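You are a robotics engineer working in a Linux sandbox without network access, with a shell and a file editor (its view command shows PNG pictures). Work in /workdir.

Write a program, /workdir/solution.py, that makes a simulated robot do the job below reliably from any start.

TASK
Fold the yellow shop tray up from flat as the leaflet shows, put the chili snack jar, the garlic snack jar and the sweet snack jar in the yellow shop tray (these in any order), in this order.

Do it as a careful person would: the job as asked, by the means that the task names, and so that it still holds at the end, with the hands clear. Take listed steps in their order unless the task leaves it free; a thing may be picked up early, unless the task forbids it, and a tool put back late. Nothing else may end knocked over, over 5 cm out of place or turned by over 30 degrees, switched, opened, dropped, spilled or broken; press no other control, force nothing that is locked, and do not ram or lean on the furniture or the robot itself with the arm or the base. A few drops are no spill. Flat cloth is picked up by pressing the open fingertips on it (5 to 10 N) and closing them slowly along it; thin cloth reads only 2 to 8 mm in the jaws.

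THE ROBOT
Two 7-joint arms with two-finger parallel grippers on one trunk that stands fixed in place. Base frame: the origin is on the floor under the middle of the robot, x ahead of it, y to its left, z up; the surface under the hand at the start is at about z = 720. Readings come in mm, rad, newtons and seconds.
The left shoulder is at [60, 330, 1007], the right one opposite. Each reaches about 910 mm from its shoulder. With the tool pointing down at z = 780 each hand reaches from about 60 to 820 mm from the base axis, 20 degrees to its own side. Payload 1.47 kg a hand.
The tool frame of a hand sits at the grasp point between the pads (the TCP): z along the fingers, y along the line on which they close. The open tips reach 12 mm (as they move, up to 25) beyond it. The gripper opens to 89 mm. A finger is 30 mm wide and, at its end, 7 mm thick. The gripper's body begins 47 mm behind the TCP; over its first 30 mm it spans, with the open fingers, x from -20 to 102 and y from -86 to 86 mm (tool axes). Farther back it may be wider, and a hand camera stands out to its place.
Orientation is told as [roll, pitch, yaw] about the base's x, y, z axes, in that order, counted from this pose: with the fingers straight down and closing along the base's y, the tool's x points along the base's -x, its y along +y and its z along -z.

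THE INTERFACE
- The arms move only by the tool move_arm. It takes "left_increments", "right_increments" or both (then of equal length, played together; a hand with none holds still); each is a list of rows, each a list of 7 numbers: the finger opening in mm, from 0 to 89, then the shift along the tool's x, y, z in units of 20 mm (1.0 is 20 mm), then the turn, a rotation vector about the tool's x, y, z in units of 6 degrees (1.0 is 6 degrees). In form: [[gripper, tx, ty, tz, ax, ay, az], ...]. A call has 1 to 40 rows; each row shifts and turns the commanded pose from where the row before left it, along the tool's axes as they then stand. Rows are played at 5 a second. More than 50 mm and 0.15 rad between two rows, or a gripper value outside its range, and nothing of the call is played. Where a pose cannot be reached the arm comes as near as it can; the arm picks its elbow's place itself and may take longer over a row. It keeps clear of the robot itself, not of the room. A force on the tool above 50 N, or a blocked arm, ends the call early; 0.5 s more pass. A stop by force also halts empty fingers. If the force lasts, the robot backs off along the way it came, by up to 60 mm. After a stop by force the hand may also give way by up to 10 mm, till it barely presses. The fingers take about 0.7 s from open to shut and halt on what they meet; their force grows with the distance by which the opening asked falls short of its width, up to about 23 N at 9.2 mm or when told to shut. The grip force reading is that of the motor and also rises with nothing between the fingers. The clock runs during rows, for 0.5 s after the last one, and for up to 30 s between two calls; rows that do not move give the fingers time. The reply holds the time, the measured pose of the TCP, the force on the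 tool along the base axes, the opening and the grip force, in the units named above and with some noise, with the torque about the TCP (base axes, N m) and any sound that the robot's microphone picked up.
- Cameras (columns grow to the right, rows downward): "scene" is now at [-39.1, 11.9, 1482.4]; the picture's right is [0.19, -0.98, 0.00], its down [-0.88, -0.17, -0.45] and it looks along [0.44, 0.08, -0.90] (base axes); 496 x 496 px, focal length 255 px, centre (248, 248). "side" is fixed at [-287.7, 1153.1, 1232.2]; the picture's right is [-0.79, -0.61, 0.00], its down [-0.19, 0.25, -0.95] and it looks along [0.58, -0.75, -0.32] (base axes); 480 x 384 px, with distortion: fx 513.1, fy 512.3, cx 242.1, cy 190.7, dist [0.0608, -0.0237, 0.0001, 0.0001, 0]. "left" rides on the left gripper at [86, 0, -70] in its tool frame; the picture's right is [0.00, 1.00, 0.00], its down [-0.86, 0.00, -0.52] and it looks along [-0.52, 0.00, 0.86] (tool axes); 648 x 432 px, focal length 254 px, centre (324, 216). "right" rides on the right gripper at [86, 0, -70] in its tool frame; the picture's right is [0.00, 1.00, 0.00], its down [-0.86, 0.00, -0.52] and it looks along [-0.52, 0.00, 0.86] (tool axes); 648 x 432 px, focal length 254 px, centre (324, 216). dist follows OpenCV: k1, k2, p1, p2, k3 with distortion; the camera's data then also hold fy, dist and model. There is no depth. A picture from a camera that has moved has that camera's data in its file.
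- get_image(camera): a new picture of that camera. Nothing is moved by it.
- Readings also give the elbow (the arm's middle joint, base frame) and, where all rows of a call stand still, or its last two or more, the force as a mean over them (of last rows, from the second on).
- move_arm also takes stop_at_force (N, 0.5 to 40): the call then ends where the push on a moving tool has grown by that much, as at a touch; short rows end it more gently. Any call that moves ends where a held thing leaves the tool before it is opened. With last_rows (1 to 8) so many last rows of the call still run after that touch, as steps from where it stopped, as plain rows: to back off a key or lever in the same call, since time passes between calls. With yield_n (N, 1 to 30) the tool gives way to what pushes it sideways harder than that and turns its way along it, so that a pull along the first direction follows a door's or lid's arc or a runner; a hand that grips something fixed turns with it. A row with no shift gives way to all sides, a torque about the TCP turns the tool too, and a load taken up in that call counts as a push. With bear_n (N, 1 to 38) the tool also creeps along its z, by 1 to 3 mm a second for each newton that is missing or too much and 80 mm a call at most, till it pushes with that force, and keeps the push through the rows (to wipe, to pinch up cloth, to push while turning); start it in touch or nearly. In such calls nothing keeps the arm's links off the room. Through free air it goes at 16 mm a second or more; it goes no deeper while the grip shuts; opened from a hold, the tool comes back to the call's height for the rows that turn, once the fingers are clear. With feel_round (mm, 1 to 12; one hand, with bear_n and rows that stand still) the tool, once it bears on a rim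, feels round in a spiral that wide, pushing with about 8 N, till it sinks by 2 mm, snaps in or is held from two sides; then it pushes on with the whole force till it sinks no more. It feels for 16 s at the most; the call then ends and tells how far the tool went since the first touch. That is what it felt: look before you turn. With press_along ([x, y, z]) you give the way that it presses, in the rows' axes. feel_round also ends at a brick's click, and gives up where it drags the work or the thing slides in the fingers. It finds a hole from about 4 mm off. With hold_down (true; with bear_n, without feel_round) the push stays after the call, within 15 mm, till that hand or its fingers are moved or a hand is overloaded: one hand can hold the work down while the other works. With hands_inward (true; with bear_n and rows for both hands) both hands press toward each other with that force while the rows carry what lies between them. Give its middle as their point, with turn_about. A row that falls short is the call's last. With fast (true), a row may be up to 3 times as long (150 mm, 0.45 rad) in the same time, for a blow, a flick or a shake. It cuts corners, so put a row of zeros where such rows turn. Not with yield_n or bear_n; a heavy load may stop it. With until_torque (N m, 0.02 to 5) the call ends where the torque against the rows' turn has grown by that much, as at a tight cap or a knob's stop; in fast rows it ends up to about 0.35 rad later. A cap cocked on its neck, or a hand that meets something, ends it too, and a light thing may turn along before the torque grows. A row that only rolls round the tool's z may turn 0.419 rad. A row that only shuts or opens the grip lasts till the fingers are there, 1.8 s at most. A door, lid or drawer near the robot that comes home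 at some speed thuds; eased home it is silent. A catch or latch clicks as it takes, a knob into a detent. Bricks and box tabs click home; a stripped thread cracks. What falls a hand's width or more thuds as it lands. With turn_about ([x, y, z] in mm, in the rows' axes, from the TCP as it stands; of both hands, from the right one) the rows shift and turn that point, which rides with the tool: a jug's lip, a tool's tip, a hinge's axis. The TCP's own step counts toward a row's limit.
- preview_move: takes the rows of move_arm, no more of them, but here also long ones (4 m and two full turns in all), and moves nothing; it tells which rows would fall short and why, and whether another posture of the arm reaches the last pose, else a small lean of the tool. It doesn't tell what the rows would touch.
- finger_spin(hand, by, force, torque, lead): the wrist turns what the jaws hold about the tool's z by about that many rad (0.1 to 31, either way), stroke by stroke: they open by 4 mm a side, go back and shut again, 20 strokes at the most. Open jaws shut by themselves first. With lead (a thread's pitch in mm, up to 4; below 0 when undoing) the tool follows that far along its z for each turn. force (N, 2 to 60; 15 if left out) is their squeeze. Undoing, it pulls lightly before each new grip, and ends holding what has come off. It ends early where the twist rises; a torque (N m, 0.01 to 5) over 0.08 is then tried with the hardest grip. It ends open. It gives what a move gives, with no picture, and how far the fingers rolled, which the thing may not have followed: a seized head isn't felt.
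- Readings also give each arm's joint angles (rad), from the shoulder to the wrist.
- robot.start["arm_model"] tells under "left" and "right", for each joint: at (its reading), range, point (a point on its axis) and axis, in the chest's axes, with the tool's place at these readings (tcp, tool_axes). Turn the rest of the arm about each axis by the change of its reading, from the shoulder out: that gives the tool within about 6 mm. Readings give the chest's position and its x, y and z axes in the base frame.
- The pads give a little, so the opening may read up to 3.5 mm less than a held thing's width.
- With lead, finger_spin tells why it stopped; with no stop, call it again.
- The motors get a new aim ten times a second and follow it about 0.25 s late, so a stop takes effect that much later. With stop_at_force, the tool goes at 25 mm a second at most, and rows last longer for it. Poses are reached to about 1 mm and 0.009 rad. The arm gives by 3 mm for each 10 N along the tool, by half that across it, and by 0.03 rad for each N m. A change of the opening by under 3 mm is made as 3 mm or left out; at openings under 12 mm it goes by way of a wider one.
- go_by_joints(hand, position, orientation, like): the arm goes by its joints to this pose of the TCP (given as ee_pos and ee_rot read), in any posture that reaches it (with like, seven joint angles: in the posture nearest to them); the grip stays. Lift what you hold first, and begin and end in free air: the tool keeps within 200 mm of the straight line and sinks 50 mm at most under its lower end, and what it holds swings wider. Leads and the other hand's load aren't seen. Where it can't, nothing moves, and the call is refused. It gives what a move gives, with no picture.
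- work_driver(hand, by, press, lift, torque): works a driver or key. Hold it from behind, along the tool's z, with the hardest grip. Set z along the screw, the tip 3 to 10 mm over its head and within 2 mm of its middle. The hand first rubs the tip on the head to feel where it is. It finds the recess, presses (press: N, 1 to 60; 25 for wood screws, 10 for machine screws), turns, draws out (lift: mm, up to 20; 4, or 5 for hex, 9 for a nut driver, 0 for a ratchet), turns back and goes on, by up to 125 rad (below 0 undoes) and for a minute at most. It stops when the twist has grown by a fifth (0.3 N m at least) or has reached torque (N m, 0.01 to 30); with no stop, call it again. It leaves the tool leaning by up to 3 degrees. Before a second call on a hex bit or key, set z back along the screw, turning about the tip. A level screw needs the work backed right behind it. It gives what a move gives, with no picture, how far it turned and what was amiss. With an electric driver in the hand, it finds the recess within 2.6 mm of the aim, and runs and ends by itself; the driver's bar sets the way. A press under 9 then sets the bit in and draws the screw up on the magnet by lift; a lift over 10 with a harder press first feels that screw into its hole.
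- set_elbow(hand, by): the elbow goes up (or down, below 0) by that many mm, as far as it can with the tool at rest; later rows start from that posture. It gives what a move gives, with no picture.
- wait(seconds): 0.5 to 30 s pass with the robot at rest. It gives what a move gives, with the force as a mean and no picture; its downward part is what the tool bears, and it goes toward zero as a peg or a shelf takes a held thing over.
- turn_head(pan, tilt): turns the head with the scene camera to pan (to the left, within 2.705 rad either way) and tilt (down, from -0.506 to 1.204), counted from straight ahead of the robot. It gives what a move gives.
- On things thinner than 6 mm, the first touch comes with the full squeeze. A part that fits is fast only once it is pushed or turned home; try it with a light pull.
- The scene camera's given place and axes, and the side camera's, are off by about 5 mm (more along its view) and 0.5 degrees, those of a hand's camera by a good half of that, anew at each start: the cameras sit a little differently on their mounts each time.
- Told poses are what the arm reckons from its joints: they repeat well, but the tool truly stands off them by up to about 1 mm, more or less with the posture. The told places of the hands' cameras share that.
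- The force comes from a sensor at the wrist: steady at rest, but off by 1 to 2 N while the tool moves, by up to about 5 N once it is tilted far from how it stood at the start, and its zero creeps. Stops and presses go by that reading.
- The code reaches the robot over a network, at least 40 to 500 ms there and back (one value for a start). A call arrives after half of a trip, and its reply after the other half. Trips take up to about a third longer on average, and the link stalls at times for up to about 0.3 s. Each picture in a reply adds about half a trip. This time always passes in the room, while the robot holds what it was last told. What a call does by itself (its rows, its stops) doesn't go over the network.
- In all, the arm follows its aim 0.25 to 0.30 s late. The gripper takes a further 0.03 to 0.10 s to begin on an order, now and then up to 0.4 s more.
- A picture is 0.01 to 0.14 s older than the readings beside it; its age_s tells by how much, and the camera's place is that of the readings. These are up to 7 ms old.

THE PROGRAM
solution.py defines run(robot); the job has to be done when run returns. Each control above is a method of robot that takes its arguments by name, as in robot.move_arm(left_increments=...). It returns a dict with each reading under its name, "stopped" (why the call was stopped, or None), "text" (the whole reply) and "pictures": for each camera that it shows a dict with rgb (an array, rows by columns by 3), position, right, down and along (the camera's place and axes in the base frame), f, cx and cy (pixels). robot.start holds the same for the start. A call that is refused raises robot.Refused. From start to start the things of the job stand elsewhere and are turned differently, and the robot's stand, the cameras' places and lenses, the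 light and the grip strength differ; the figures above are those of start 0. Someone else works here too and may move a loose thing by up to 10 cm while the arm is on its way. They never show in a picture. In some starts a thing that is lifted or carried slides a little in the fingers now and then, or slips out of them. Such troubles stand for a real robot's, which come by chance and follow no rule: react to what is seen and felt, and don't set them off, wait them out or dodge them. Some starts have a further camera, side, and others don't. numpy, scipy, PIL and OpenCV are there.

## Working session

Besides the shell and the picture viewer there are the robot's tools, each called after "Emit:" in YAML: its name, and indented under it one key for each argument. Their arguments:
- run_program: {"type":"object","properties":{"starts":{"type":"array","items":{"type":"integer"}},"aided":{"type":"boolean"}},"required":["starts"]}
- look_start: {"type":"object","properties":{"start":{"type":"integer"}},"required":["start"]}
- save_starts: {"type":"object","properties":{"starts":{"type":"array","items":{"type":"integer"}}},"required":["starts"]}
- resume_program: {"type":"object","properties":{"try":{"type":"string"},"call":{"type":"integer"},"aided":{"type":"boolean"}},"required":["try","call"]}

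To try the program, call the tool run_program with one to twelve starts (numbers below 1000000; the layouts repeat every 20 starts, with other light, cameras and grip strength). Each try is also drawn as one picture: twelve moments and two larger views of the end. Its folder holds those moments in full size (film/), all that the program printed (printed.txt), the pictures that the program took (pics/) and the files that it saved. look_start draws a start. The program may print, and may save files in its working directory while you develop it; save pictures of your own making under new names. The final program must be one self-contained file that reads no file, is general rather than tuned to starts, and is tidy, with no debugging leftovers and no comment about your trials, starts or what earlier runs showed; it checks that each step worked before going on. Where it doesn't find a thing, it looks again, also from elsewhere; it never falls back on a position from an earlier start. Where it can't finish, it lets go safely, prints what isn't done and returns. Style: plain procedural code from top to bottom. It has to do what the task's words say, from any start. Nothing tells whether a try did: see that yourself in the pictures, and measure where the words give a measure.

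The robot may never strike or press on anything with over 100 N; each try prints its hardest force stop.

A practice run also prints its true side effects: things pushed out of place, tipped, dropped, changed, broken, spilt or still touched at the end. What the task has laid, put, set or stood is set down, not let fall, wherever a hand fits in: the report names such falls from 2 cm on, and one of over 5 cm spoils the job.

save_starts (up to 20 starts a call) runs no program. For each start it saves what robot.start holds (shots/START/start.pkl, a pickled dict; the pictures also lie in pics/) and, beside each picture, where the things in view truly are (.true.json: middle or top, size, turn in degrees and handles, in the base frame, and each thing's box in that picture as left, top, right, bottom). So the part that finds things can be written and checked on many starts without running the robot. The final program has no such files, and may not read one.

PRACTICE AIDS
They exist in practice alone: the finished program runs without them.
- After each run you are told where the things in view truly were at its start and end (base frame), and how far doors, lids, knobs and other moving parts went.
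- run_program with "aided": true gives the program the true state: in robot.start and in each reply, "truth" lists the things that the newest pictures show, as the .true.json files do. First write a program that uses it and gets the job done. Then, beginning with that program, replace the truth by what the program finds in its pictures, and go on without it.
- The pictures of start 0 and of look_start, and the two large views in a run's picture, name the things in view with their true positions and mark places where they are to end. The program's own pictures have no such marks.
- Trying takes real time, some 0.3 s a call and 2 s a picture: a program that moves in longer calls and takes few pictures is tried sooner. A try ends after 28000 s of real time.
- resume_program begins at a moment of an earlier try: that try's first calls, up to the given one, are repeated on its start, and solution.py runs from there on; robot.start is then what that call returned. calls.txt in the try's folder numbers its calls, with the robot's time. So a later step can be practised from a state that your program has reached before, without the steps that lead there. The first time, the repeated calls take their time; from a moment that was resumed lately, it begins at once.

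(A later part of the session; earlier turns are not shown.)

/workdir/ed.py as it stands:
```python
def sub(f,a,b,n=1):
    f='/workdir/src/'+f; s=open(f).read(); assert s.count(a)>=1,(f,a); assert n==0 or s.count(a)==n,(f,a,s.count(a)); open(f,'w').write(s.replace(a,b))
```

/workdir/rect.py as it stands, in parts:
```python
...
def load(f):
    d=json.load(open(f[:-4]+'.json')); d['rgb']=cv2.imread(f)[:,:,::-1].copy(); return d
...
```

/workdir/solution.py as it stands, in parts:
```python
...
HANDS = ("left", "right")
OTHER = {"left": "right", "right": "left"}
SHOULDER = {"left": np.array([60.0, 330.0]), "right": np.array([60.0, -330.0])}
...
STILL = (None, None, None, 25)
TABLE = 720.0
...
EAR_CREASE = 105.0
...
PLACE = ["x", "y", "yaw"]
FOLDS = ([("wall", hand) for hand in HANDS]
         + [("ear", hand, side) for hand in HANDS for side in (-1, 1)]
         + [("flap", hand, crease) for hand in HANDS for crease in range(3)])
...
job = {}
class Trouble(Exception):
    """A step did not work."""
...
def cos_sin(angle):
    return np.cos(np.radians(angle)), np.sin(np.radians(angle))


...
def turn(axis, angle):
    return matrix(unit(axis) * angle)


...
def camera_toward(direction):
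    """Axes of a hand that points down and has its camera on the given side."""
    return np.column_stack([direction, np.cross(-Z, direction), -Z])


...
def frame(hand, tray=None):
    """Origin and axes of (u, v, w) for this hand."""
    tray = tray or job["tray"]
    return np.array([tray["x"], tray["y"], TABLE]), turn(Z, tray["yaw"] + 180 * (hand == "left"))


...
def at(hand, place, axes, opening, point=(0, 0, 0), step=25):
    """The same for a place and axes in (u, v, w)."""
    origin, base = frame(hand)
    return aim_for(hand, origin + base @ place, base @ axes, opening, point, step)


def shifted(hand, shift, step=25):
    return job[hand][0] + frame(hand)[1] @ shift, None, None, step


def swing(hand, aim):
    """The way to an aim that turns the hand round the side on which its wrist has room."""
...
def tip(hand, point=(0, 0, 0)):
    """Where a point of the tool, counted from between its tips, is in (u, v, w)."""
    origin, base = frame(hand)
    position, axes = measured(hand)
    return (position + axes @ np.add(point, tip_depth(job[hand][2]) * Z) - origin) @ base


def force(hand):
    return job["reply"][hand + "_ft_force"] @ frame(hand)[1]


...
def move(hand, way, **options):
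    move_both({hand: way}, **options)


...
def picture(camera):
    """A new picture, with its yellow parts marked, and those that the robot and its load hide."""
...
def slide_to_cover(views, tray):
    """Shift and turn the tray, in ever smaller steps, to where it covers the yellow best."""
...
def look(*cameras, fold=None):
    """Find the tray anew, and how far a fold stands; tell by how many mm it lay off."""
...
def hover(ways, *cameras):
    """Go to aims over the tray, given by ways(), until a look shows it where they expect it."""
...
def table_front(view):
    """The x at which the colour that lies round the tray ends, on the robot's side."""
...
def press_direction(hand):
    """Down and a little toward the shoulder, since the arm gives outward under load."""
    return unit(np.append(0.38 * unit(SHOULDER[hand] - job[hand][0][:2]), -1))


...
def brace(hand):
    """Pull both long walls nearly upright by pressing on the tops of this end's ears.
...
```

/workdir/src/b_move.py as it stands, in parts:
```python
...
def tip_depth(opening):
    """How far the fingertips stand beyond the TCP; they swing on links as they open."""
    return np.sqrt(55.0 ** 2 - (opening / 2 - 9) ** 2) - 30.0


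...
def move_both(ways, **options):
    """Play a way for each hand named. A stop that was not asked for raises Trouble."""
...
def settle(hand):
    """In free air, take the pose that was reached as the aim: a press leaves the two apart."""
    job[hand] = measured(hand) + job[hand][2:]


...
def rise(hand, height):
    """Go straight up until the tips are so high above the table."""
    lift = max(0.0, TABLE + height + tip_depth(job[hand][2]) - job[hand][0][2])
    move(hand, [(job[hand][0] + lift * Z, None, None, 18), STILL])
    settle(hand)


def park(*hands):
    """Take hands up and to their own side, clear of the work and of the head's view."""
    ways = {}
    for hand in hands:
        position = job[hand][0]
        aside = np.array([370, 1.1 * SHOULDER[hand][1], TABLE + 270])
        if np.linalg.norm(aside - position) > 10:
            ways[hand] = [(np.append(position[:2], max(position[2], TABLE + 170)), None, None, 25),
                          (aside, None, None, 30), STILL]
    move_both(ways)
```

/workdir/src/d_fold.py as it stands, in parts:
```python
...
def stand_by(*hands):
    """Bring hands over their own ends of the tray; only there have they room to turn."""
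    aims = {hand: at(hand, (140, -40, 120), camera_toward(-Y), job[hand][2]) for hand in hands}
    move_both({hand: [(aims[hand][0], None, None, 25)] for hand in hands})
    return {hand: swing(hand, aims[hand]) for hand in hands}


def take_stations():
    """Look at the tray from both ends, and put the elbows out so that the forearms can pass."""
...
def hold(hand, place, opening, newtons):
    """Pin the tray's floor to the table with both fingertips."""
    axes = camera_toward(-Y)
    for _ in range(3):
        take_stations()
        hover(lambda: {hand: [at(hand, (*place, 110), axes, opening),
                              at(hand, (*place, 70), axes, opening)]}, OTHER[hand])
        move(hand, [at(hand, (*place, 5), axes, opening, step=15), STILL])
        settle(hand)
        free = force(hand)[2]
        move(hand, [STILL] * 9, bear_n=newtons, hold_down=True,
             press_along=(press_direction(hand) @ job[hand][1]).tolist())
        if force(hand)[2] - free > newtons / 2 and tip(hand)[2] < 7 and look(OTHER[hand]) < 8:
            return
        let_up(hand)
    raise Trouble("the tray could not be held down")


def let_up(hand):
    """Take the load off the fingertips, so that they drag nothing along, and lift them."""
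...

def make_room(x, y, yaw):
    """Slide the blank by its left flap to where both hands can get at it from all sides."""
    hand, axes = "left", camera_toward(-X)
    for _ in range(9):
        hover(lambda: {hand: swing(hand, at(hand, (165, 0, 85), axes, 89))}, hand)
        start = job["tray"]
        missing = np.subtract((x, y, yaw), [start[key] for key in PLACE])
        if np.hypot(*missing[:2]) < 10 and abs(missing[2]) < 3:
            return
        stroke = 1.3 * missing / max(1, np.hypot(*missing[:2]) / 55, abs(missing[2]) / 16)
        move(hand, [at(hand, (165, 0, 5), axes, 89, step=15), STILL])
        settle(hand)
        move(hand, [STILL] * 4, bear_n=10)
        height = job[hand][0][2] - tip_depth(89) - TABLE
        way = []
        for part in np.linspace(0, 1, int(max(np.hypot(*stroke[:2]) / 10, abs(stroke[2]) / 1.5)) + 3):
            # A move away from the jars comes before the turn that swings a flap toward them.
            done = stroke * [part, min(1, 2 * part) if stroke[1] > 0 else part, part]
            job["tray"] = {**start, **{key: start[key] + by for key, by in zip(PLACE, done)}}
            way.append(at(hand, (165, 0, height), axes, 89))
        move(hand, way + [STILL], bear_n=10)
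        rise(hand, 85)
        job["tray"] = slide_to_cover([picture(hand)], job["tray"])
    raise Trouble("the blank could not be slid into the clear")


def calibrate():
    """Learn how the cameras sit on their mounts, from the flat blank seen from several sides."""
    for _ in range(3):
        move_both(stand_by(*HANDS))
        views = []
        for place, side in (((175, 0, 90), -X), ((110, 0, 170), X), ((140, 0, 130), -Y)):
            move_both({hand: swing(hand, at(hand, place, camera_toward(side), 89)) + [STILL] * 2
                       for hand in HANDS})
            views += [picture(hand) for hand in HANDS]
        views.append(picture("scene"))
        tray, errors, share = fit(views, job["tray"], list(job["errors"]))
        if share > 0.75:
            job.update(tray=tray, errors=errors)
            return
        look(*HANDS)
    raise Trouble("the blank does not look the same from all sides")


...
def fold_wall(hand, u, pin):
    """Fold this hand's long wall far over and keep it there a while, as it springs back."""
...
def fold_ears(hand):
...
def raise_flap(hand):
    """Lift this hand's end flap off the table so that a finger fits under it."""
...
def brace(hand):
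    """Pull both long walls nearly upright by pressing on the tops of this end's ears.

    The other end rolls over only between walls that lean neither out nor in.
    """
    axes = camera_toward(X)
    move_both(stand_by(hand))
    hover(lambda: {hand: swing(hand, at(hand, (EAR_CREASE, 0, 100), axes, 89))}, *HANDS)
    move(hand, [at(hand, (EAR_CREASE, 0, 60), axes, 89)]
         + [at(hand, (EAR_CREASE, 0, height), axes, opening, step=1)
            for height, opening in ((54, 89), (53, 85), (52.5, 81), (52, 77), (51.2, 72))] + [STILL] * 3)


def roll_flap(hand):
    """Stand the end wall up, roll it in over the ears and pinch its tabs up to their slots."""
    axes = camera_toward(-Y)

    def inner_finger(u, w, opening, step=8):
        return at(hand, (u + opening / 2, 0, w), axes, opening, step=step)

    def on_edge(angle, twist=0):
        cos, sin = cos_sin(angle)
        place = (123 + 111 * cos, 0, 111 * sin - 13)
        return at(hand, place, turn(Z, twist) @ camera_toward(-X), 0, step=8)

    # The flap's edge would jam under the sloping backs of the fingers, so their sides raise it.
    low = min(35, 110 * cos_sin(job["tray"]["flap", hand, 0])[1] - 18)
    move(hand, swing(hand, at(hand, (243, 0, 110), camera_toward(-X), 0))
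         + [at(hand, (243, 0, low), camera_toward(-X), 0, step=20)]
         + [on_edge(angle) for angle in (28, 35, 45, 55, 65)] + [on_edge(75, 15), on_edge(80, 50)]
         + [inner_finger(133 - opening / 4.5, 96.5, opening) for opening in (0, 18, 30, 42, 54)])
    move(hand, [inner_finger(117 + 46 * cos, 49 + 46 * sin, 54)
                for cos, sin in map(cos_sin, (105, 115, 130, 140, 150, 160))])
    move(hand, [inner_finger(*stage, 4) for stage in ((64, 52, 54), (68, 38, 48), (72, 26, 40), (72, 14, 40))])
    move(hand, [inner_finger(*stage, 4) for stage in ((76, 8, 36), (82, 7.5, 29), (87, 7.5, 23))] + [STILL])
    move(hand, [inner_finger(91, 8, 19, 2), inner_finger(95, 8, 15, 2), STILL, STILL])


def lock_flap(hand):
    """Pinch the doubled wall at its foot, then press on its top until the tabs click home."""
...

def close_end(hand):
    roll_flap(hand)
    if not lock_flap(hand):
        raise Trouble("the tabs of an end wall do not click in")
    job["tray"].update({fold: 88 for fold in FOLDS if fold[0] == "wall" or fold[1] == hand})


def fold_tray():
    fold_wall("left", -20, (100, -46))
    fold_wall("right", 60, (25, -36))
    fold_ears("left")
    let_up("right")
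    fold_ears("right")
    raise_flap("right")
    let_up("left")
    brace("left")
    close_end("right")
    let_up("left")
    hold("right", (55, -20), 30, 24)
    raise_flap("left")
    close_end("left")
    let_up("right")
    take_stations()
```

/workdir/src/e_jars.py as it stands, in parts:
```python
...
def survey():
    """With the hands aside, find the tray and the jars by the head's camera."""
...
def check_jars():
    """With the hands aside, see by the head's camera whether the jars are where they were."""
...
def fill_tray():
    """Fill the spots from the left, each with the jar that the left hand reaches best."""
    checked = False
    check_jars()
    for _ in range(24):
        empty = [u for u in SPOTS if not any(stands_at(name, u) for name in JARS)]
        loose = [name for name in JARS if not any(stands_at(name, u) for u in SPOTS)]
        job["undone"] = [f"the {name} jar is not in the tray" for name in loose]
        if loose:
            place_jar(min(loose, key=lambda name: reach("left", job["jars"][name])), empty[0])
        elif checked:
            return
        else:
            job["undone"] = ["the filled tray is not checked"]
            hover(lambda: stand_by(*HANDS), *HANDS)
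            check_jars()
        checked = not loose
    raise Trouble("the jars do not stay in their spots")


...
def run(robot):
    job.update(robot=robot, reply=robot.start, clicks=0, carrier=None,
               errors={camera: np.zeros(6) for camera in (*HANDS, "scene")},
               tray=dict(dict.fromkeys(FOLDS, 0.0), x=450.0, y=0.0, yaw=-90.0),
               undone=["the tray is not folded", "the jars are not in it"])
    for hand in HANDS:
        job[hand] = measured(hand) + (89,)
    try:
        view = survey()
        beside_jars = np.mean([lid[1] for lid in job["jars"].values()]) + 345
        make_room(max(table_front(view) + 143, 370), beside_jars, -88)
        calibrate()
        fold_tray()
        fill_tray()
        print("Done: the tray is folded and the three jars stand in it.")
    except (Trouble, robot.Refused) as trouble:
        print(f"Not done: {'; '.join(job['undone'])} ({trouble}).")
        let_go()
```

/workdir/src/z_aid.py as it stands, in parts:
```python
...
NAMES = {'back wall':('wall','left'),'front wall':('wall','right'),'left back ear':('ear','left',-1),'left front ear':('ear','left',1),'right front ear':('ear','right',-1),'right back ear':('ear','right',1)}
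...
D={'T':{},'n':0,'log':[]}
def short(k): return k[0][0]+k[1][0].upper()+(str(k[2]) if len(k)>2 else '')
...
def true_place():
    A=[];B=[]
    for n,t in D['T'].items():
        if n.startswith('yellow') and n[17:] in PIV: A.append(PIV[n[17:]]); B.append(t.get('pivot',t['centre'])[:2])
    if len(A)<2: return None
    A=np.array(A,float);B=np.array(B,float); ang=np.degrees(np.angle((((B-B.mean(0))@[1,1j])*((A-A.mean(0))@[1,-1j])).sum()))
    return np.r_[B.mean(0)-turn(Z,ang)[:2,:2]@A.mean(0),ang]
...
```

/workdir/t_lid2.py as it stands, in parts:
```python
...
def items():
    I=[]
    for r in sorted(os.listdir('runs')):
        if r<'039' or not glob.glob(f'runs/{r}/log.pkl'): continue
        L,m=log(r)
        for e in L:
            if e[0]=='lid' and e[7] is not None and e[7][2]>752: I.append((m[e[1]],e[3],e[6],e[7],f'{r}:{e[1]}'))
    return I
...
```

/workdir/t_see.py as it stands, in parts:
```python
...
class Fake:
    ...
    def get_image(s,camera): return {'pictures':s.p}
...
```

View /workdir/runs/042_start0/film.png

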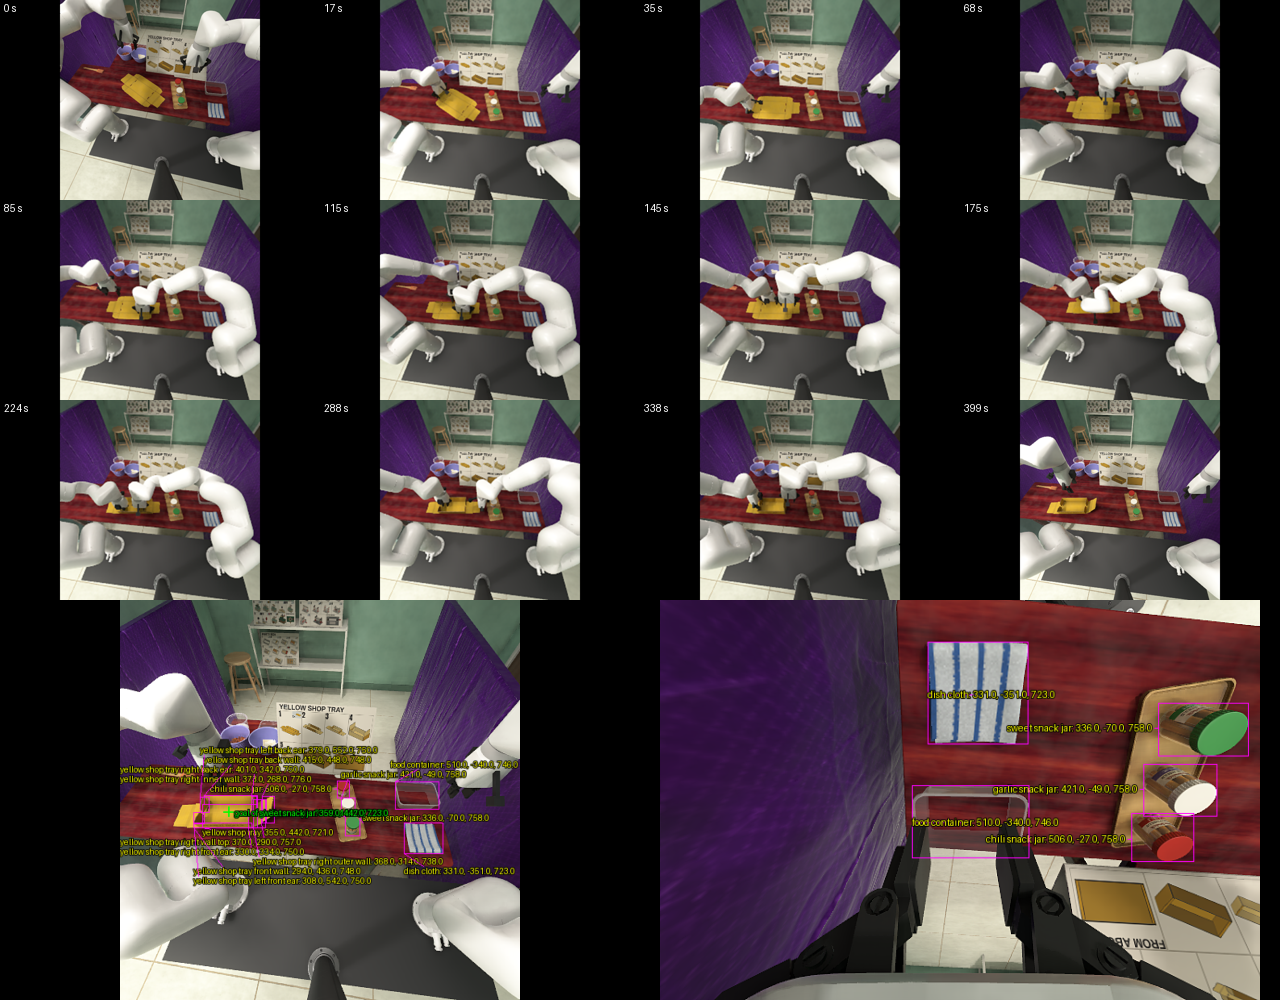

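```bash
cd /workdir && ls dev runs | tr '\n' ' '; ls runs/042_start0/film; grep -n -A14 'def brace' dev/*.py | tail -60; grep -h 'm .* brace l' runs/04[02]*/trace.txt | grep -v g30
```

```text
dev: e1.py e10.py e11.py e12.py e13.py e14.py e15.py e16.py e17.py e18.py e19.py e2.py e20.py e21.py e22.py e23.py e24.py e25.py e26.py e27.py e28.py e29.py e3.py e30.py e4.py e5.py e6.py e7.py e8.py e9.py lib0.py lib1.py x_jars.py  runs: 002_start11 003_start1 004_start1 005_start1 006_start1 007_start1 008_start1 009_start1 010_start1 011_start1 012_start1 013_start1 014_start1 015_start1 016_start1 017_start1 018_start1 019_start1 020_start1 021_start1 022_start1 023_start1 023_start11 023_start2 023_start9 024_start1 025_start1 026_start1 027_start1 027_start11 027_start2 027_start9 028_start1 029_start1 030_start1 031_start1 032_start1 033_start1 034_start1 035_start1 036_start1 037_start1 038_start1 039_start16 039_start2 040_start11 040_start15 040_start2 041_start1 041_start10 041_start13 041_start17 041_start18 041_start3 041_start4 041_start5 042_start0 042_start11 042_start18 042_start7 00_0s.png
01_17s.png
02_35s.png
03_68s.png
04_85s.png
05_115s.png
06_145s.png
07_175s.png
08_224s.png
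09_288s.png
10_338s.png
11_399s.png
dev/lib1.py-237-    mv(h,[shift(h,[0,0,-14],1.5)],stop_at_force=4); rep(h,'ears'); state((h,)); w=where(h)[2]
dev/lib1.py-238-    mv(h,[at([u,0,w-1.5-(w-48.5)*t],Q,89-25*t) for t in np.linspace(0,1,8)]+[STILL]*2); rep(h,'ears'); state((h,))
dev/lib1.py-239-    d=SH[h]-S[h][0]; d[2]=0; d=unit(0.38*unit(d)-Z); S[h+'dir']=d
dev/lib1.py-240-    mv(h,[STILL]*5,bear_n=N,hold_down=True,press_along=list(map(float,S[h][1].T@d))); rep(h,'ears'); sync(h); reframe(state((h,)))
dev/lib1.py-241-def roll(h,v=0,up=True):
dev/lib1.py-242-    Q=ori(-Y); g=54; o=other(h)
dev/lib1.py-243-    def A(u,w,g,st=8): return at([u+g/2,v,w],Q,g,step=st)
dev/lib1.py-244-    def P(c,r,a): return A(c[0]+r*cs(a)[0]+13,c[1]+r*cs(a)[1]-7,g)
dev/lib1.py-245-    def st(t): rep(h,t); print(S['last'][h+'_width'],end=' '); state((h,))
dev/lib1.py-246-    if up:
dev/lib1.py-247-        mv(h,go(h,A(232,120,0,25))+[A(232,35,0,20)])
dev/lib1.py-248-        mv(h,[A(108+102*cs(a)[0]+20,102*cs(a)[1]-6,0) for a in (35,45,55,65)]+[P((108,1.5),102,75),P((108,1.5),102,90)]); st('up')
--
dev/lib1.py:255:def brace(h,u=-105,N=10):
dev/lib1.py-256-    Q=ori(-X)
dev/lib1.py-257-    mv(h,[at([-120,0,125],ori(Y),30)]); mv(h,go(h,at([u,0,115],Q,89))+[at([u,0,60],Q,89),STILL]); sync(h)
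dev/lib1.py-258-    mv(h,[shift(h,[0,0,-14],1.5)],stop_at_force=3); rep(h,'ears'); state((h,)); w=where(h)[2]
dev/lib1.py-259-    mv(h,[at([u,0,w-1.5-(w-50)*t],Q,89-19*t) for t in np.linspace(0,1,7)]+[STILL]*2); rep(h,'ears'); state((h,))
dev/lib1.py-260-def roll(h,prop,v=0):
dev/lib1.py-261-    Q=ori(-Y); g=54; o=other(h)
dev/lib1.py-262-    def A(u,w,g,st=8): return at([u+g/2,v,w],Q,g,step=st)
dev/lib1.py-263-    def P(c,r,a): return A(c[0]+r*cs(a)[0]+13,c[1]+r*cs(a)[1]-7,g)
dev/lib1.py-264-    def st(t): rep(h,t); print(S['last'][h+'_width'],S['last'][h+'_gripper_force'],end=' '); state((h,))
dev/lib1.py-265-    mv(h,go(h,A(232,120,0,25))+[A(232,35,0,20)])
dev/lib1.py-266-    mv(h,[A(108+102*cs(a)[0]+20,102*cs(a)[1]-6,0) for a in (35,45,55,65)]+[P((108,1.5),102,75),P((108,1.5),102,90)]); st('up')
dev/lib1.py-267-    mv(h,[P((104,56),46,a) for a in (105,115,130,140,150,160)]); st(160)
dev/lib1.py-268-    mv(h,[A(64,52,54,4),A(66,40,48,4),A(70,33,42,4)]); st('in')
dev/lib1.py-269-    if prop: release(o,80); st('free'); brace(o); st('braced')
--
dev/lib1.py:275:def brace(h,u=-105,N=16):
dev/lib1.py-276-    Q=ori(-X)
dev/lib1.py-277-    mv(h,[at([-120,0,125],ori(Y),30)]); mv(h,go(h,at([u,0,115],Q,89))+[at([u,0,60],Q,89),STILL]); sync(h)
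dev/lib1.py-278-    mv(h,[shift(h,[0,0,-14],1.5)],stop_at_force=3); w=where(h)[2]
dev/lib1.py-279-    mv(h,[at([u,0,w-1.5-(w-50)*t],Q,89-19*t) for t in np.linspace(0,1,7)]+[STILL]*2); rep(h,'ears'); state((h,))
dev/lib1.py-280-    d=SH[h]-S[h][0]; d[2]=0; d=unit(0.38*unit(d)-Z); S[h+'dir']=d
dev/lib1.py-281-    mv(h,[STILL]*5,bear_n=N,hold_down=True,press_along=list(map(float,S[h][1].T@d))); rep(h,'ears'); sync(h); state((h,))
dev/lib1.py-282-def roll(h,prop,v=0):
dev/lib1.py-283-    Q=ori(-Y); g=54; o=other(h)
dev/lib1.py-284-    def A(u,w,g,t=0,st=8): return at([u,v,w],rot(Y,t)@Q,g,(0,g/2,0),step=st)
dev/lib1.py-285-    def P(c,r,a): return A(c[0]+r*cs(a)[0]+13,c[1]+r*cs(a)[1]-7,g)
dev/lib1.py-286-    def st(t): rep(h,t,(0,S['last'][h+'_width']/2,0)); print(S['last'][h+'_width'],S['last'][h+'_gripper_force'],end=' '); state((h,))
dev/lib1.py-287-    mv(h,go(h,A(232,120,0,0,25))+[A(232,35,0,0,20)])
dev/lib1.py-288-    mv(h,[A(108+102*cs(a)[0]+20,102*cs(a)[1]-6,0) for a in (35,45,55,65)]+[P((108,1.5),102,75),P((108,1.5),102,90)]); st('up')
dev/lib1.py-289-    mv(h,[A(105,90,50,5),A(95,84,46,10),A(86,76,42,15),A(81,66,38,20),A(82,58,34,20,4)]); st(170)
--
dev/lib1.py:301:def brace(h,u=-105):
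dev/lib1.py-302-    Q=ori(-X); o=other(h)
dev/lib1.py-303-    mv(h,[at([-120,0,125],ori(Y),30)]); mv(h,go(h,at([-70,0,115],Q,72))+[at([-70,0,8],Q,72),STILL]); sync(h)
dev/lib1.py-304-    mv(h,[shift(h,[0,0,-9],.7)],stop_at_force=3); rep(h,'floor'); print(S['last'][h+'_wrist_torque'])
dev/lib1.py-305-    mv(h,[at([-70,0,70],Q,72),at([u,0,70],Q,89),at([u,0,60],Q,89),STILL])
dev/lib1.py-306-    mv(h,[at([u,0,54,],Q,89,step=2)]); rep(h,'ears'); state((h,o))
dev/lib1.py-307-    for w,g in ((53,82),(52.5,76),(52,72),(51.5,72),(51,72)):
dev/lib1.py-308-        mv(h,[at([u,0,w],Q,g),STILL,STILL]); rep(h,w); state((h,o))
dev/lib1.py-309-def roll(h,prop,v=0):
dev/lib1.py-310-    Q=ori(-Y); g=54; o=other(h)
dev/lib1.py-311-    def A(u,w,g,st=8): return at([u+g/2,v,w],Q,g,step=st)
dev/lib1.py-312-    def P(c,r,a): return A(c[0]+r*cs(a)[0]+13,c[1]+r*cs(a)[1]-7,g)
dev/lib1.py-313-    def st(t): rep(h,t,(0,S['last'][h+'_width']/2,0)); print(S['last'][h+'_width'],S['last'][h+'_gripper_force'],end=' '); state((h,))
dev/lib1.py-314-    mv(h,go(h,A(232,120,0,25))+[A(232,35,0,20)])
dev/lib1.py-315-    if prop: release(o,80); st('free'); brace(o); st('braced')
   m 156 315.7 brace l [105.2  -0.4  52. ] F[0.1 0.8 3.4] g71 s20 
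   m 170 332.1 brace l [103.9  -2.5  51.8] F[-0.3 -0.1  5.4] g70 s-3 
   m 166 327.1 brace l [104.8  -1.6  52.6] F[ 0.3 -0.   3.8] g72 s20 
   m 151 326.5 brace l [105.1  -0.4  52.7] F[ 0.5 -0.5  2.7] g72 s15 
   m 154 312.2 brace l [104.5  -1.2  51.8] F[-0.1  0.7  3.7] g70 s20 
   m 167 338.9 brace l [104.2  -1.2  52.2] F[-0.5  0.6  4.8] g72 s7 
   m 167 315.0 brace l [105.5  -0.3  52.5] F[-0.2  0.2  2.4] g72 s23 
```

```bash
cd /workdir && cat > mkres.py <<'E'
import sys,pickle,glob,base64
# mkres.py run call body.py : solution.py that restores the job at that call and runs body()
run,call,body=sys.argv[1],int(sys.argv[2]),sys.argv[3]
L=pickle.load(open(f'runs/{run}/log.pkl','rb')); J=[e for e in L if e[0]=='job' and e[1]==call][0][2]
s=''.join(open(f).read() for f in sorted(glob.glob('src/[a-e]_*.py'))+['src/z_aid.py'])
s+=f'''
def state(tag,*cams):
    for c in cams or HANDS: job['robot'].get_image(camera=c)
    r=job['reply']=job['robot'].wait(seconds=0.5)
    p=true_place(); tr={{NAMES[n[17:]]:x['now'] for n,x in D['T'].items() if n[17:] in NAMES}}
    print('STATE',tag,None if p is None else p-[job['tray'][k] for k in PLACE],' '.join('%s %.1f'%(short(k),tr[k]) for k in FOLDS if abs(tr.get(k,0))>1),*['| %s %s F%s'%(h[0],tip(h),force(h)) for h in HANDS])
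def real_run(robot):
    job.update(pickle.loads({J!r}),robot=robot,reply=robot.start); D['n']={call}
    job['reply']=robot.wait(seconds=0.5)
    body()
'''+open(body).read()
open('solution.py','w').write(s)
E
cat > dev/f1.py <<'E'
def body():
    brace('left'); state('braced')
    hand='right'; axes = camera_toward(-Y)
    def inner_finger(u, w, opening, step=8):
        return at(hand, (u + opening / 2, 0, w), axes, opening, step=step)
    def on_edge(angle, twist=0):
        cos, sin = cos_sin(angle)
        place = (123 + 111 * cos, 0, 111 * sin - 13)
        return at(hand, place, turn(Z, twist) @ camera_toward(-X), 0, step=8)
    for k in range(3):
        move('left',[shifted('left',press_direction('left')@frame('left')[1]*0.8,1),STILL,STILL]); state('more')
    low = min(35, 110 * cos_sin(job["tray"]["flap", hand, 0])[1] - 18)
    move(hand, swing(hand, at(hand, (243, 0, 110), camera_toward(-X), 0))
         + [at(hand, (243, 0, low), camera_toward(-X), 0, step=20)]
         + [on_edge(angle) for angle in (28, 35, 45)]); state(45)
    move(hand,[on_edge(55),on_edge(65)]); state(65)
    move(hand,[on_edge(75, 15), on_edge(80, 50)]); state(80)
    move(hand,[inner_finger(133, 96.5, 0)]); state('turned')
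    move(hand,[inner_finger(133 - opening / 4.5, 96.5, opening) for opening in (18, 30, 42, 54)]); state('open')
    for a in (105,115,130,140,150,160):
        cos,sin=cos_sin(a); move(hand,[inner_finger(117 + 46 * cos, 49 + 46 * sin, 54)]); state(a)
E
python3 mkres.py 042_start0 145 dev/f1.py; sed -n 143,147p runs/042_start0/calls.txt | cut -c1-100
```

```text
143 311.6 s move_arm
144 313.2 s move_arm
145 315.2 s move_arm
146 316.5 s move_arm
147 317.9 s move_arm
```

Emit:
resume_program:
  try: "042_start0"
  call: 145
  aided: true

```text
start 0: the program ran to its end; ended at 382 s after 66 calls; force stops 0; side effects: shop tray left front ear is still touched; shop tray left back ear is still touched; shop tray right inner is still touched; picture: runs/043_start0/film.png
truly, at the start (base frame, mm): yellow shop tray middle [414.0, 271.0, 721.0], turned -118.0 degrees; chili snack jar middle [506.0, -27.0, 758.0], turned -76.0 degrees; yellow shop tray inside top [418.0, 269.0, 723.0], turned -118.0 degrees; garlic snack jar middle [421.0, -49.0, 758.0], turned -76.0 degrees; sweet snack jar middle [336.0, -70.0, 758.0], turned -76.0 degrees; jar board middle [421.0, -49.0, 726.0], turned -76.0 degrees; yellow shop tray left back ear middle [548.0, 346.0, 721.0], turned to 0.0 degrees (shut 90.0, open 0.0); yellow shop tray left outer wall middle [478.0, 390.0, 721.0], turned to 0.0 degrees (shut 90.0, open 0.0); yellow shop tray left wall top middle [492.0, 416.0, 721.0], turned to -0.0 degrees (shut 90.0, open 0.0); yellow shop tray left inner wall middle [506.0, 442.0, 721.0], turned to -0.0 degrees (shut 90.0, open 0.0); wide bowl middle [762.0, 373.0, 761.0], turned 90.0 degrees; yellow shop tray back wall middle [488.0, 231.0, 721.0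], turned to -0.0 degrees (shut 90.0, open 0.0); yellow shop tray left front ear middle [404.0, 423.0, 721.0], turned to -0.0 degrees (shut 90.0, open 0.0); pastry wrapper middle [762.0, 364.0, 730.0], its own corners [[791.0, 354.0, 732.0], [775.0, 390.0, 728.0], [736.0, 377.0, 726.0], [753.0, 334.0, 730.0]], 100% lying open; yellow shop tray right back ear middle [425.0, 118.0, 721.0], turned to -0.0 degrees (shut 90.0, open 0.0); pastry wrapper middle [766.0, 353.0, 729.0], its own corners [[794.0, 336.0, 735.0], [787.0, 375.0, 728.0], [739.0, 369.0, 725.0], [743.0, 331.0, 729.0]], 100% lying open
truly, at the end (base frame, mm): yellow shop tray middle [373.0, 283.0, 721.0], turned -85.0 degrees; chili snack jar middle [506.0, -27.0, 758.0], turned -76.0 degrees; yellow shop tray inside top [377.0, 283.0, 723.0], turned -85.0 degrees; garlic snack jar middle [421.0, -49.0, 758.0], turned -76.0 degrees; sweet snack jar middle [336.0, -70.0, 758.0], turned -76.0 degrees; yellow shop tray right wall top middle [383.0, 179.0, 776.0], turned to 63.7 degrees (shut 90.0, open 0.0); yellow shop tray right inner wall middle [380.0, 207.0, 784.0], turned to 11.6 degrees (shut 90.0, open 0.0); yellow shop tray left back ear middle [396.0, 393.0, 748.0], turned to 84.3 degrees (shut 90.0, open 0.0); yellow shop tray left front ear middle [330.0, 382.0, 748.0], turned to 93.9 degrees (shut 90.0, open 0.0); yellow shop tray right outer wall middle [383.0, 175.0, 748.0], turned to 90.5 degrees (shut 90.0, open 0.0); yellow shop tray right back ear middle [416.0, 183.0, 748.0], turned to 92.1 degrees (shut 90.0, open 0.0); yellow shop tray right front ear middle [350.0, 176.0, 748.0], turned to 91.1 degrees (shut 90.0, open 0.0); yellow shop tray left outer wall middle [360.0, 417.0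, 722.0], turned to 0.3 degrees (shut 90.0, open 0.0); yellow shop tray left wall top middle [357.0, 447.0, 722.0], turned to 0.0 degrees (shut 90.0, open 0.0); yellow shop tray left inner wall middle [354.0, 476.0, 722.0], turned to -0.0 degrees (shut 90.0, open 0.0); yellow shop tray back wall middle [430.0, 288.0, 748.0], turned to 86.5 degrees (shut 90.0, open 0.0)
truly, parts that move: yellow shop tray left back ear turns from 90 (shut) to 0 (open) degrees: 0 at the start, -4.1 to 163.5 on the way, 84.3 at the end; yellow shop tray left outer wall turns from 90 (shut) to 0 (open) degrees: 0 at the start, 0 to 0.3 on the way, 0.3 at the end; yellow shop tray left wall top turns from 90 (shut) to 0 (open) degrees: -0 at the start, -0 to -0 on the way, 0 at the end; yellow shop tray left inner wall turns from 90 (shut) to 0 (open) degrees: -0 at the start, -0 to -0 on the way, -0 at the end; yellow shop tray back wall turns from 90 (shut) to 0 (open) degrees: -0 at the start, -0 to 136.6 on the way, 86.5 at the end; yellow shop tray left front ear turns from 90 (shut) to 0 (open) degrees: -0 at the start, -2.7 to 162.8 on the way, 93.9 at the end; yellow shop tray right back ear turns from 90 (shut) to 0 (open) degrees: -0 at the start, -4.1 to 162.5 on the way, 92.1 at the end; yellow shop tray front wall turns from 90 (shut) to 0 (open) degrees: -0 at the start, -0 to 135.8 on the way, 86.2 at the end
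END 211 382.0 0
```

```bash
cd /workdir && grep STATE runs/043_start0/trace.txt
```

```text
STATE braced [-2.5  0.   0.8] wL 85.0 wR 85.3 eL-1 83.0 eL1 92.0 eR-1 91.2 fR0 30.7 fR1 1.4 fR2 1.4 | l [105.5  -0.7  52.7] F[0.4 1.1 3.9] | r [188.8 -29.5 130.6] F[-0.6  0.6 -0.3]
STATE more [-2.5  0.   0.8] wL 85.0 wR 85.3 eL-1 83.0 eL1 92.0 eR-1 91.1 fR0 30.7 fR1 1.4 fR2 1.4 | l [105.5  -0.8  52.7] F[0.4 1.  3.9] | r [188.8 -29.5 130.6] F[-0.7  0.6 -0.3]
STATE more [-2.5  0.   0.8] wL 84.9 wR 85.5 eL-1 82.9 eL1 91.9 eR-1 91.1 fR0 30.7 fR1 1.4 fR2 1.4 | l [105.6  -0.9  52.6] F[0.3 0.4 5.5] | r [188.8 -29.6 130.6] F[-0.6  0.6 -0.3]
STATE more [-2.5  0.   0.8] wL 86.1 wR 86.2 eL-1 82.9 eL1 91.9 eR-1 91.1 fR0 30.7 fR1 1.4 fR2 1.4 | l [105.3  -0.7  51.9] F[ 0.3 -0.   6.6] | r [188.8 -29.6 130.6] F[-0.5  0.4 -0.4]
STATE 45 [-2.6  0.   0.8] wL 86.6 eL-1 82.8 eL1 91.9 eR-1 91.1 eR1 92.1 fR0 44.0 fR1 2.2 fR2 1.7 | l [105.4  -0.6  51.8] F[ 0.4 -0.   6.2] | r [201.3   0.3  66.1] F[ 0.2  0.6 -0.3]
STATE 65 [-2.6  0.   0.8] wL 86.6 eL-1 83.7 eL1 92.8 eR-1 91.1 eR1 92.1 fR0 61.0 fR1 5.0 fR2 4.3 | l [105.   -0.9  51.8] F[1.4 0.2 5.7] | r [169.9  -0.3  88.2] F[ 0.7  0.5 -0.1]
STATE 80 [-2.8  0.1  0.5] wL 86.5 eL-1 83.9 eL1 93.3 eR-1 91.1 eR1 92.1 fR0 75.3 fR1 5.7 fR2 4.9 | l [104.8  -0.9  51.8] F[ 0.8 -0.1  5.6] | r [142.8   0.3  96.8] F[ 0.4 -0.1 -0.4]
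STATE turned [-2.8  0.1  0.5] wL 86.5 eL-1 83.9 eL1 93.3 eR-1 91.1 eR1 92.1 fR0 80.0 fR1 5.1 fR2 4.4 | l [104.8  -0.9  51.8] F[0.7 0.1 5.6] | r [133.2  -0.3  96.4] F[ 0.3  0.2 -0.3]
STATE open [-2.8  0.1  0.5] wL 86.5 eL-1 84.0 eL1 93.4 eR-1 91.1 eR1 92.1 fR0 87.0 fR1 5.0 fR2 4.4 | l [104.8  -0.9  51.8] F[0.7 0.1 5.6] | r [148.1  -0.2  97.2] F[ 0.6  0.2 -0.2]
STATE 105 [-2.8  0.1  0.5] wL 86.5 eL-1 84.0 eL1 93.5 eR-1 91.1 eR1 92.1 fR0 90.5 fR1 11.4 fR2 9.7 | l [104.9  -0.9  51.8] F[1.  0.1 5.6] | r [132.8   0.3  94. ] F[1.4 0.4 0.3]
STATE 115 [-2.8  0.1  0.5] wL 86.5 eL-1 84.1 eL1 93.6 eR-1 91.1 eR1 92.1 fR0 90.6 fR1 17.3 fR2 12.9 | l [105.   -0.9  51.8] F[1.1 0.1 5.7] | r [124.7   0.1  91. ] F[1.5 0.5 0.3]
STATE 130 [-2.8  0.3  0.5] wL 86.5 eL-1 84.2 eL1 93.8 eR-1 91.1 eR1 92.1 fR0 90.5 fR1 30.2 fR2 12.8 | l [105.   -1.   51.8] F[1.1 0.1 5.6] | r [114.7  -0.   84.9] F[2.1 0.5 0.4]
STATE 140 [-2.8  0.3  0.5] wL 86.5 eL-1 84.3 eL1 93.8 eR-1 91.1 eR1 92.1 fR0 90.5 fR1 38.3 fR2 12.6 | l [104.9  -0.9  51.8] F[1.1 0.1 5.6] | r [109.1   0.2  80.3] F[0.8 0.4 1.9]
STATE 150 [-2.8  0.3  0.5] wL 86.5 eL-1 84.3 eL1 93.9 eR-1 91.1 eR1 92.1 fR0 90.5 fR1 50.3 fR2 12.6 | l [104.9  -0.9  51.8] F[1.  0.1 5.6] | r [104.2  -0.   73.4] F[0.9 0.3 2.2]
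STATE 160 [-2.8  0.3  0.5] wL 86.5 eL-1 84.3 eL1 93.9 eR-1 91.1 eR1 92.1 fR0 90.5 fR1 63.2 fR2 12.1 | l [104.9  -0.9  51.8] F[0.9 0.2 5.6] | r [101.1   0.2  66. ] F[0.9 0.8 1.6]
```

```bash
cd /workdir && python3 - <<'E'
from ed import sub
sub('b_move.py','np.array([370, 1.1 * SHOULDER[hand][1], TABLE + 270])','np.array([370, job["aside"][hand], TABLE + 270])')
sub('e_jars.py','''clicks=0, carrier=None,
''','''clicks=0, carrier=None, aside={"left": 363, "right": -363},
''')
sub('e_jars.py','''        view = survey()
        beside_jars = np.mean([lid[1] for lid in job["jars"].values()]) + 345
        make_room(max(table_front(view) + 143, 370), beside_jars, -88)
''','''        front = table_front(survey())
        jars_y = np.median([lid[1] for lid in job["jars"].values()])
        job.update(workplace=(max(front + 143, 370), jars_y + 345, -88),
                   aside={"left": jars_y + 640, "right": jars_y - 300})
        make_room()
''')
s=open('src/d_fold.py').read()
a=s.index('def make_room'); b=s.index('def calibrate')
s=s[:a]+'''def off_workplace(distance, angle):
    """The shift and turn that would bring the tray to its workplace, if it lies so far off."""
    missing = np.subtract(job["workplace"], [job["tray"][key] for key in PLACE])
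    return missing if np.hypot(*missing[:2]) > distance or abs(missing[2]) > angle else None


def make_room():
    """Slide the tray to where both hands can get at it: by its left flap, or once folded by its floor."""
    hand, flat = "left", job["tray"]["wall", "left"] < 12
    u, axes, opening = (165, camera_toward(-X), 89) if flat else (0, camera_toward(-Y), 70)
    park(OTHER[hand])
    for _ in range(9):
        hover(lambda: {hand: swing(hand, at(hand, (u, 0, 85), axes, opening))}, hand)
        start, missing = job["tray"], off_workplace(10, 3)
        if missing is None:
            return
        stroke = 1.3 * missing / max(1, np.hypot(*missing[:2]) / 55, abs(missing[2]) / 16)
        move(hand, [at(hand, (u, 0, 5), axes, opening, step=15), STILL])
        settle(hand)
        move(hand, [STILL] * 4, bear_n=10)
        height = job[hand][0][2] - tip_depth(opening) - TABLE
        way = []
        for part in np.linspace(0, 1, int(max(np.hypot(*stroke[:2]) / 10, abs(stroke[2]) / 1.5)) + 3):
            # A move away from the jars comes before the turn that swings a flap toward them.
            done = stroke * [part, min(1, 2 * part) if stroke[1] > 0 else part, part]
            job["tray"] = {**start, **{key: start[key] + by for key, by in zip(PLACE, done)}}
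            way.append(at(hand, (u, 0, height), axes, opening))
        move(hand, way + [STILL], bear_n=10)
        rise(hand, 85)
        job["tray"] = slide_to_cover([picture(hand)], job["tray"])
    if off_workplace(30, 10) is not None:
        raise Trouble("the tray could not be slid into the clear")


'''+s[b:]
open('src/d_fold.py','w').write(s)
sub('d_fold.py','''    hover(lambda: stand_by(*HANDS), *HANDS)
    for hand in HANDS:''','''    hover(lambda: stand_by(*HANDS), *HANDS)
    if off_workplace(40, 12) is not None:
        make_room()
        hover(lambda: stand_by(*HANDS), *HANDS)
    for hand in HANDS:''')
sub('d_fold.py','''    move(hand, [at(hand, (EAR_CREASE, 0, 60), axes, 89)]
''','''    free = force(hand)[2]
    move(hand, [at(hand, (EAR_CREASE, 0, 60), axes, 89)]
''')
sub('d_fold.py','''(51.2, 72))] + [STILL] * 3)
''','''(51.2, 72))] + [STILL] * 3)
    for _ in range(7):
        if force(hand)[2] - free < 6.2:
            move(hand, [shifted(hand, 0.7 * press_direction(hand) @ frame(hand)[1]), STILL, STILL])
    return force(hand)[2] - free > 3
''')
sub('d_fold.py','''    The other end rolls over only between walls that lean neither out nor in.
''','''    The other end rolls over only between walls that lean neither out nor in. Tells whether
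    the fingers met the ears.
''')
sub('d_fold.py','''    """Stand the end wall up, roll it in over the ears and pinch its tabs up to their slots."""''','''    """Stand the end wall up and roll it in over the ears; tell whether it was felt to follow."""''')
sub('d_fold.py','''    move(hand, [inner_finger(117 + 46 * cos, 49 + 46 * sin, 54)
                for cos, sin in map(cos_sin, (105, 115, 130, 140, 150, 160))])
''','''    free = force(hand)[2]
    move(hand, [inner_finger(117 + 46 * cos, 49 + 46 * sin, 54)
                for cos, sin in map(cos_sin, (105, 115, 130, 140, 150, 160))] + [STILL] * 3)
    if force(hand)[2] - free < 0.8:
        return False
''')
sub('d_fold.py','''for opening in (0, 18, 30, 42, 54)])
''','''for opening in (0, 18, 30, 42, 54)]
         + [STILL] * 3)
''')
sub('d_fold.py','''inner_finger(95, 8, 15, 2), STILL, STILL])
''','''inner_finger(95, 8, 15, 2), STILL, STILL])
    return True
''')
s=open('src/d_fold.py').read()
s=s[:s.index('def close_end')]+'''def close_end(hand):
    """Double this hand's end wall and lock it. The first end to be closed needs the walls braced."""
    holder = OTHER[hand]
    first = job["tray"]["flap", holder, 1] == 0
    for attempt in range(3):
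        if attempt and not first:
            hold(holder, (55, -20), 30, 24)
        locked = (not first or brace(holder)) and roll_flap(hand) and lock_flap(hand)
        rise(hand, 75 if locked else 130)
        let_up(holder)
        if locked:
            job["tray"].update({fold: 88 for fold in FOLDS if fold[0] == "wall" or fold[1] == hand})
            return
        move_both(stand_by(*HANDS))
        look(*HANDS, fold=("flap", hand, 0))
        take_stations()
    raise Trouble("the tabs of an end wall do not click in")


def fold_tray():
    fold_wall("left", -20, (100, -46))
    fold_wall("right", 60, (25, -36))
    fold_ears("left")
    let_up("right")
    fold_ears("right")
    raise_flap("right")
    let_up("left")
    close_end("right")
    hold("right", (55, -20), 30, 24)
    raise_flap("left")
    close_end("left")
    take_stations()


'''
open('src/d_fold.py','w').write(s)
E
cat src/[a-e]_*.py src/z_aid.py > solution.py && python3 -c "import solution"; grep -h 'FIT' runs/042_start0/trace.txt | cut -c1-170
```

```text
FIT 4 survey>search_tray>after_fit s 0.84 [ 401.5  261.4 -118. ] err [-12.9  -9.2   0.3] 
FIT 6 make_room>hover>look>after_fit l 0.67 [ 416.4  271.4 -118.1] err [2.  0.8 0.2] 
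FIT 8 make_room>hover>look>after_fit l 0.62 [ 416.5  271.9 -118.2] err [2.1 1.2 0.1] 
FIT 15 make_room>hover>look>after_fit l 0.64 [ 399.   279.2 -100.5] err [ 1.6  1.4 -0.1] 
FIT 17 make_room>hover>look>after_fit l 0.81 [402.6 278.1 -99.9] err [5.2 0.3 0.5] 
FIT 24 make_room>hover>look>after_fit l 0.69 [375.7 285.7 -86.4] err [ 1.7  1.7 -0.2] 
FIT 36 calibrate>after_fit lrlrlrs 0.93 [374.6 284.4 -86.5] err [ 0.7  0.3 -0.3] 
FIT 40 fold_wall>hold>take_stations>hover>look>after_fit lr 0.88 [374.7 284.3 -86.7] err [ 0.8  0.2 -0.4] 
FIT 44 fold_wall>hold>hover>look>after_fit l 0.84 [375.1 285.2 -86.5] err [ 1.   1.2 -0.3] 
FIT 47 fold_wall>hold>look>after_fit l 0.81 [375.  285.1 -86.5] err [ 1.   1.1 -0.3] 
FIT 64 fold_wall>look>after_fit lr 0.87 [371.8 283.2 -85.6] err [ 0.4 -0.1 -0.1] wL 80/81
FIT 68 fold_wall>hold>take_stations>hover>look>after_fit lr 0.82 [371.9 283.  -85.6] err [ 0.5 -0.4 -0.1] wL 80/81
FIT 72 fold_wall>hold>hover>look>after_fit r 0.95 [371.8 282.6 -85.6] err [ 0.4 -0.8 -0.1] wL 80/81
FIT 75 fold_wall>hold>look>after_fit r 0.94 [371.8 282.7 -85.5] err [ 0.4 -0.7 -0.1] wL 80/81
FIT 91 fold_wall>look>after_fit lr 0.92 [373.6 283.  -84.4] err [ 0.7  0.5 -0.2] wL 80/81 wR 81
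FIT 95 fold_ears>hold>take_stations>hover>look>after_fit lr 0.89 [373.7 283.  -84.4] err [ 0.7  0.4 -0.2] wL 80/81 wR 81
FIT 99 fold_ears>hold>hover>look>after_fit l 0.89 [373.3 283.6 -84.4] err [ 0.3  1.  -0.2] wL 71/81 wR 81/81
FIT 102 fold_ears>hold>look>after_fit l 0.86 [373.4 283.7 -84.4] err [ 0.4  0.7 -0.3] wL 71/81 wR 81/81
FIT 109 fold_ears>look>after_fit l 0.76 [373.3 283.1 -84.4] err [ 0.3  0.1 -0.2] wL 72/78 wR 78/78 eL-1 91/91 eL1 93/92
FIT 117 fold_ears>hold>take_stations>hover>look>after_fit lr 0.82 [373.5 282.5 -84.4] err [ 0.5 -0.1 -0.2] wL 72 wR 78/78 eL-1 94/91 eL1 91/92
FIT 121 fold_ears>hold>hover>look>after_fit r 0.92 [373.8 282.  -84.4] err [ 0.8 -0.6 -0.2] wL 77/78 wR 73/78 eL-1 91/91 eL1 91/92
FIT 124 fold_ears>hold>look>after_fit r 0.92 [373.8 281.9 -84.4] err [ 0.8 -0.7 -0.2] wL 78/78 wR 72/78 eL-1 91/84 eL1 91/92
FIT 131 fold_ears>look>after_fit r 0.89 [373.3 283.8 -84.3] err [ 0.3  1.2 -0.1] wL 77/77 wR 72/78 eL-1 91/84 eL1 91/92 eR-1 89/91 eR1 91/92
FIT 141 raise_flap>look>after_fit r 0.77 [375.9 282.2 -85.2] err [ 2.5 -0.4 -0.8] wL 78/77 wR 75/78 eL-1 91/84 eL1 91/92 eR-1 86/91 eR1 94 fR0 32/31
FIT 150 brace>hover>look>after_fit lr 0.80 [375.5 282.4 -85. ] err [ 2.5 -0.2 -0.8] wL 78/77 wR 75/78 eL-1 91/84 eL1 91/92 eR-1 86/91 eR1 94 fR0 32/31
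```

```bash
cd /workdir && python3 - <<'E'
from ed import sub
sub('e_jars.py','''    checked = False
    check_jars()''','''    checked, job["undone"] = False, ["the jars are not in the tray"]
    check_jars()''')
E
cat src/[a-e]_*.py src/z_aid.py > solution.py && python3 -c "import solution"
```

```text
(no output)
```

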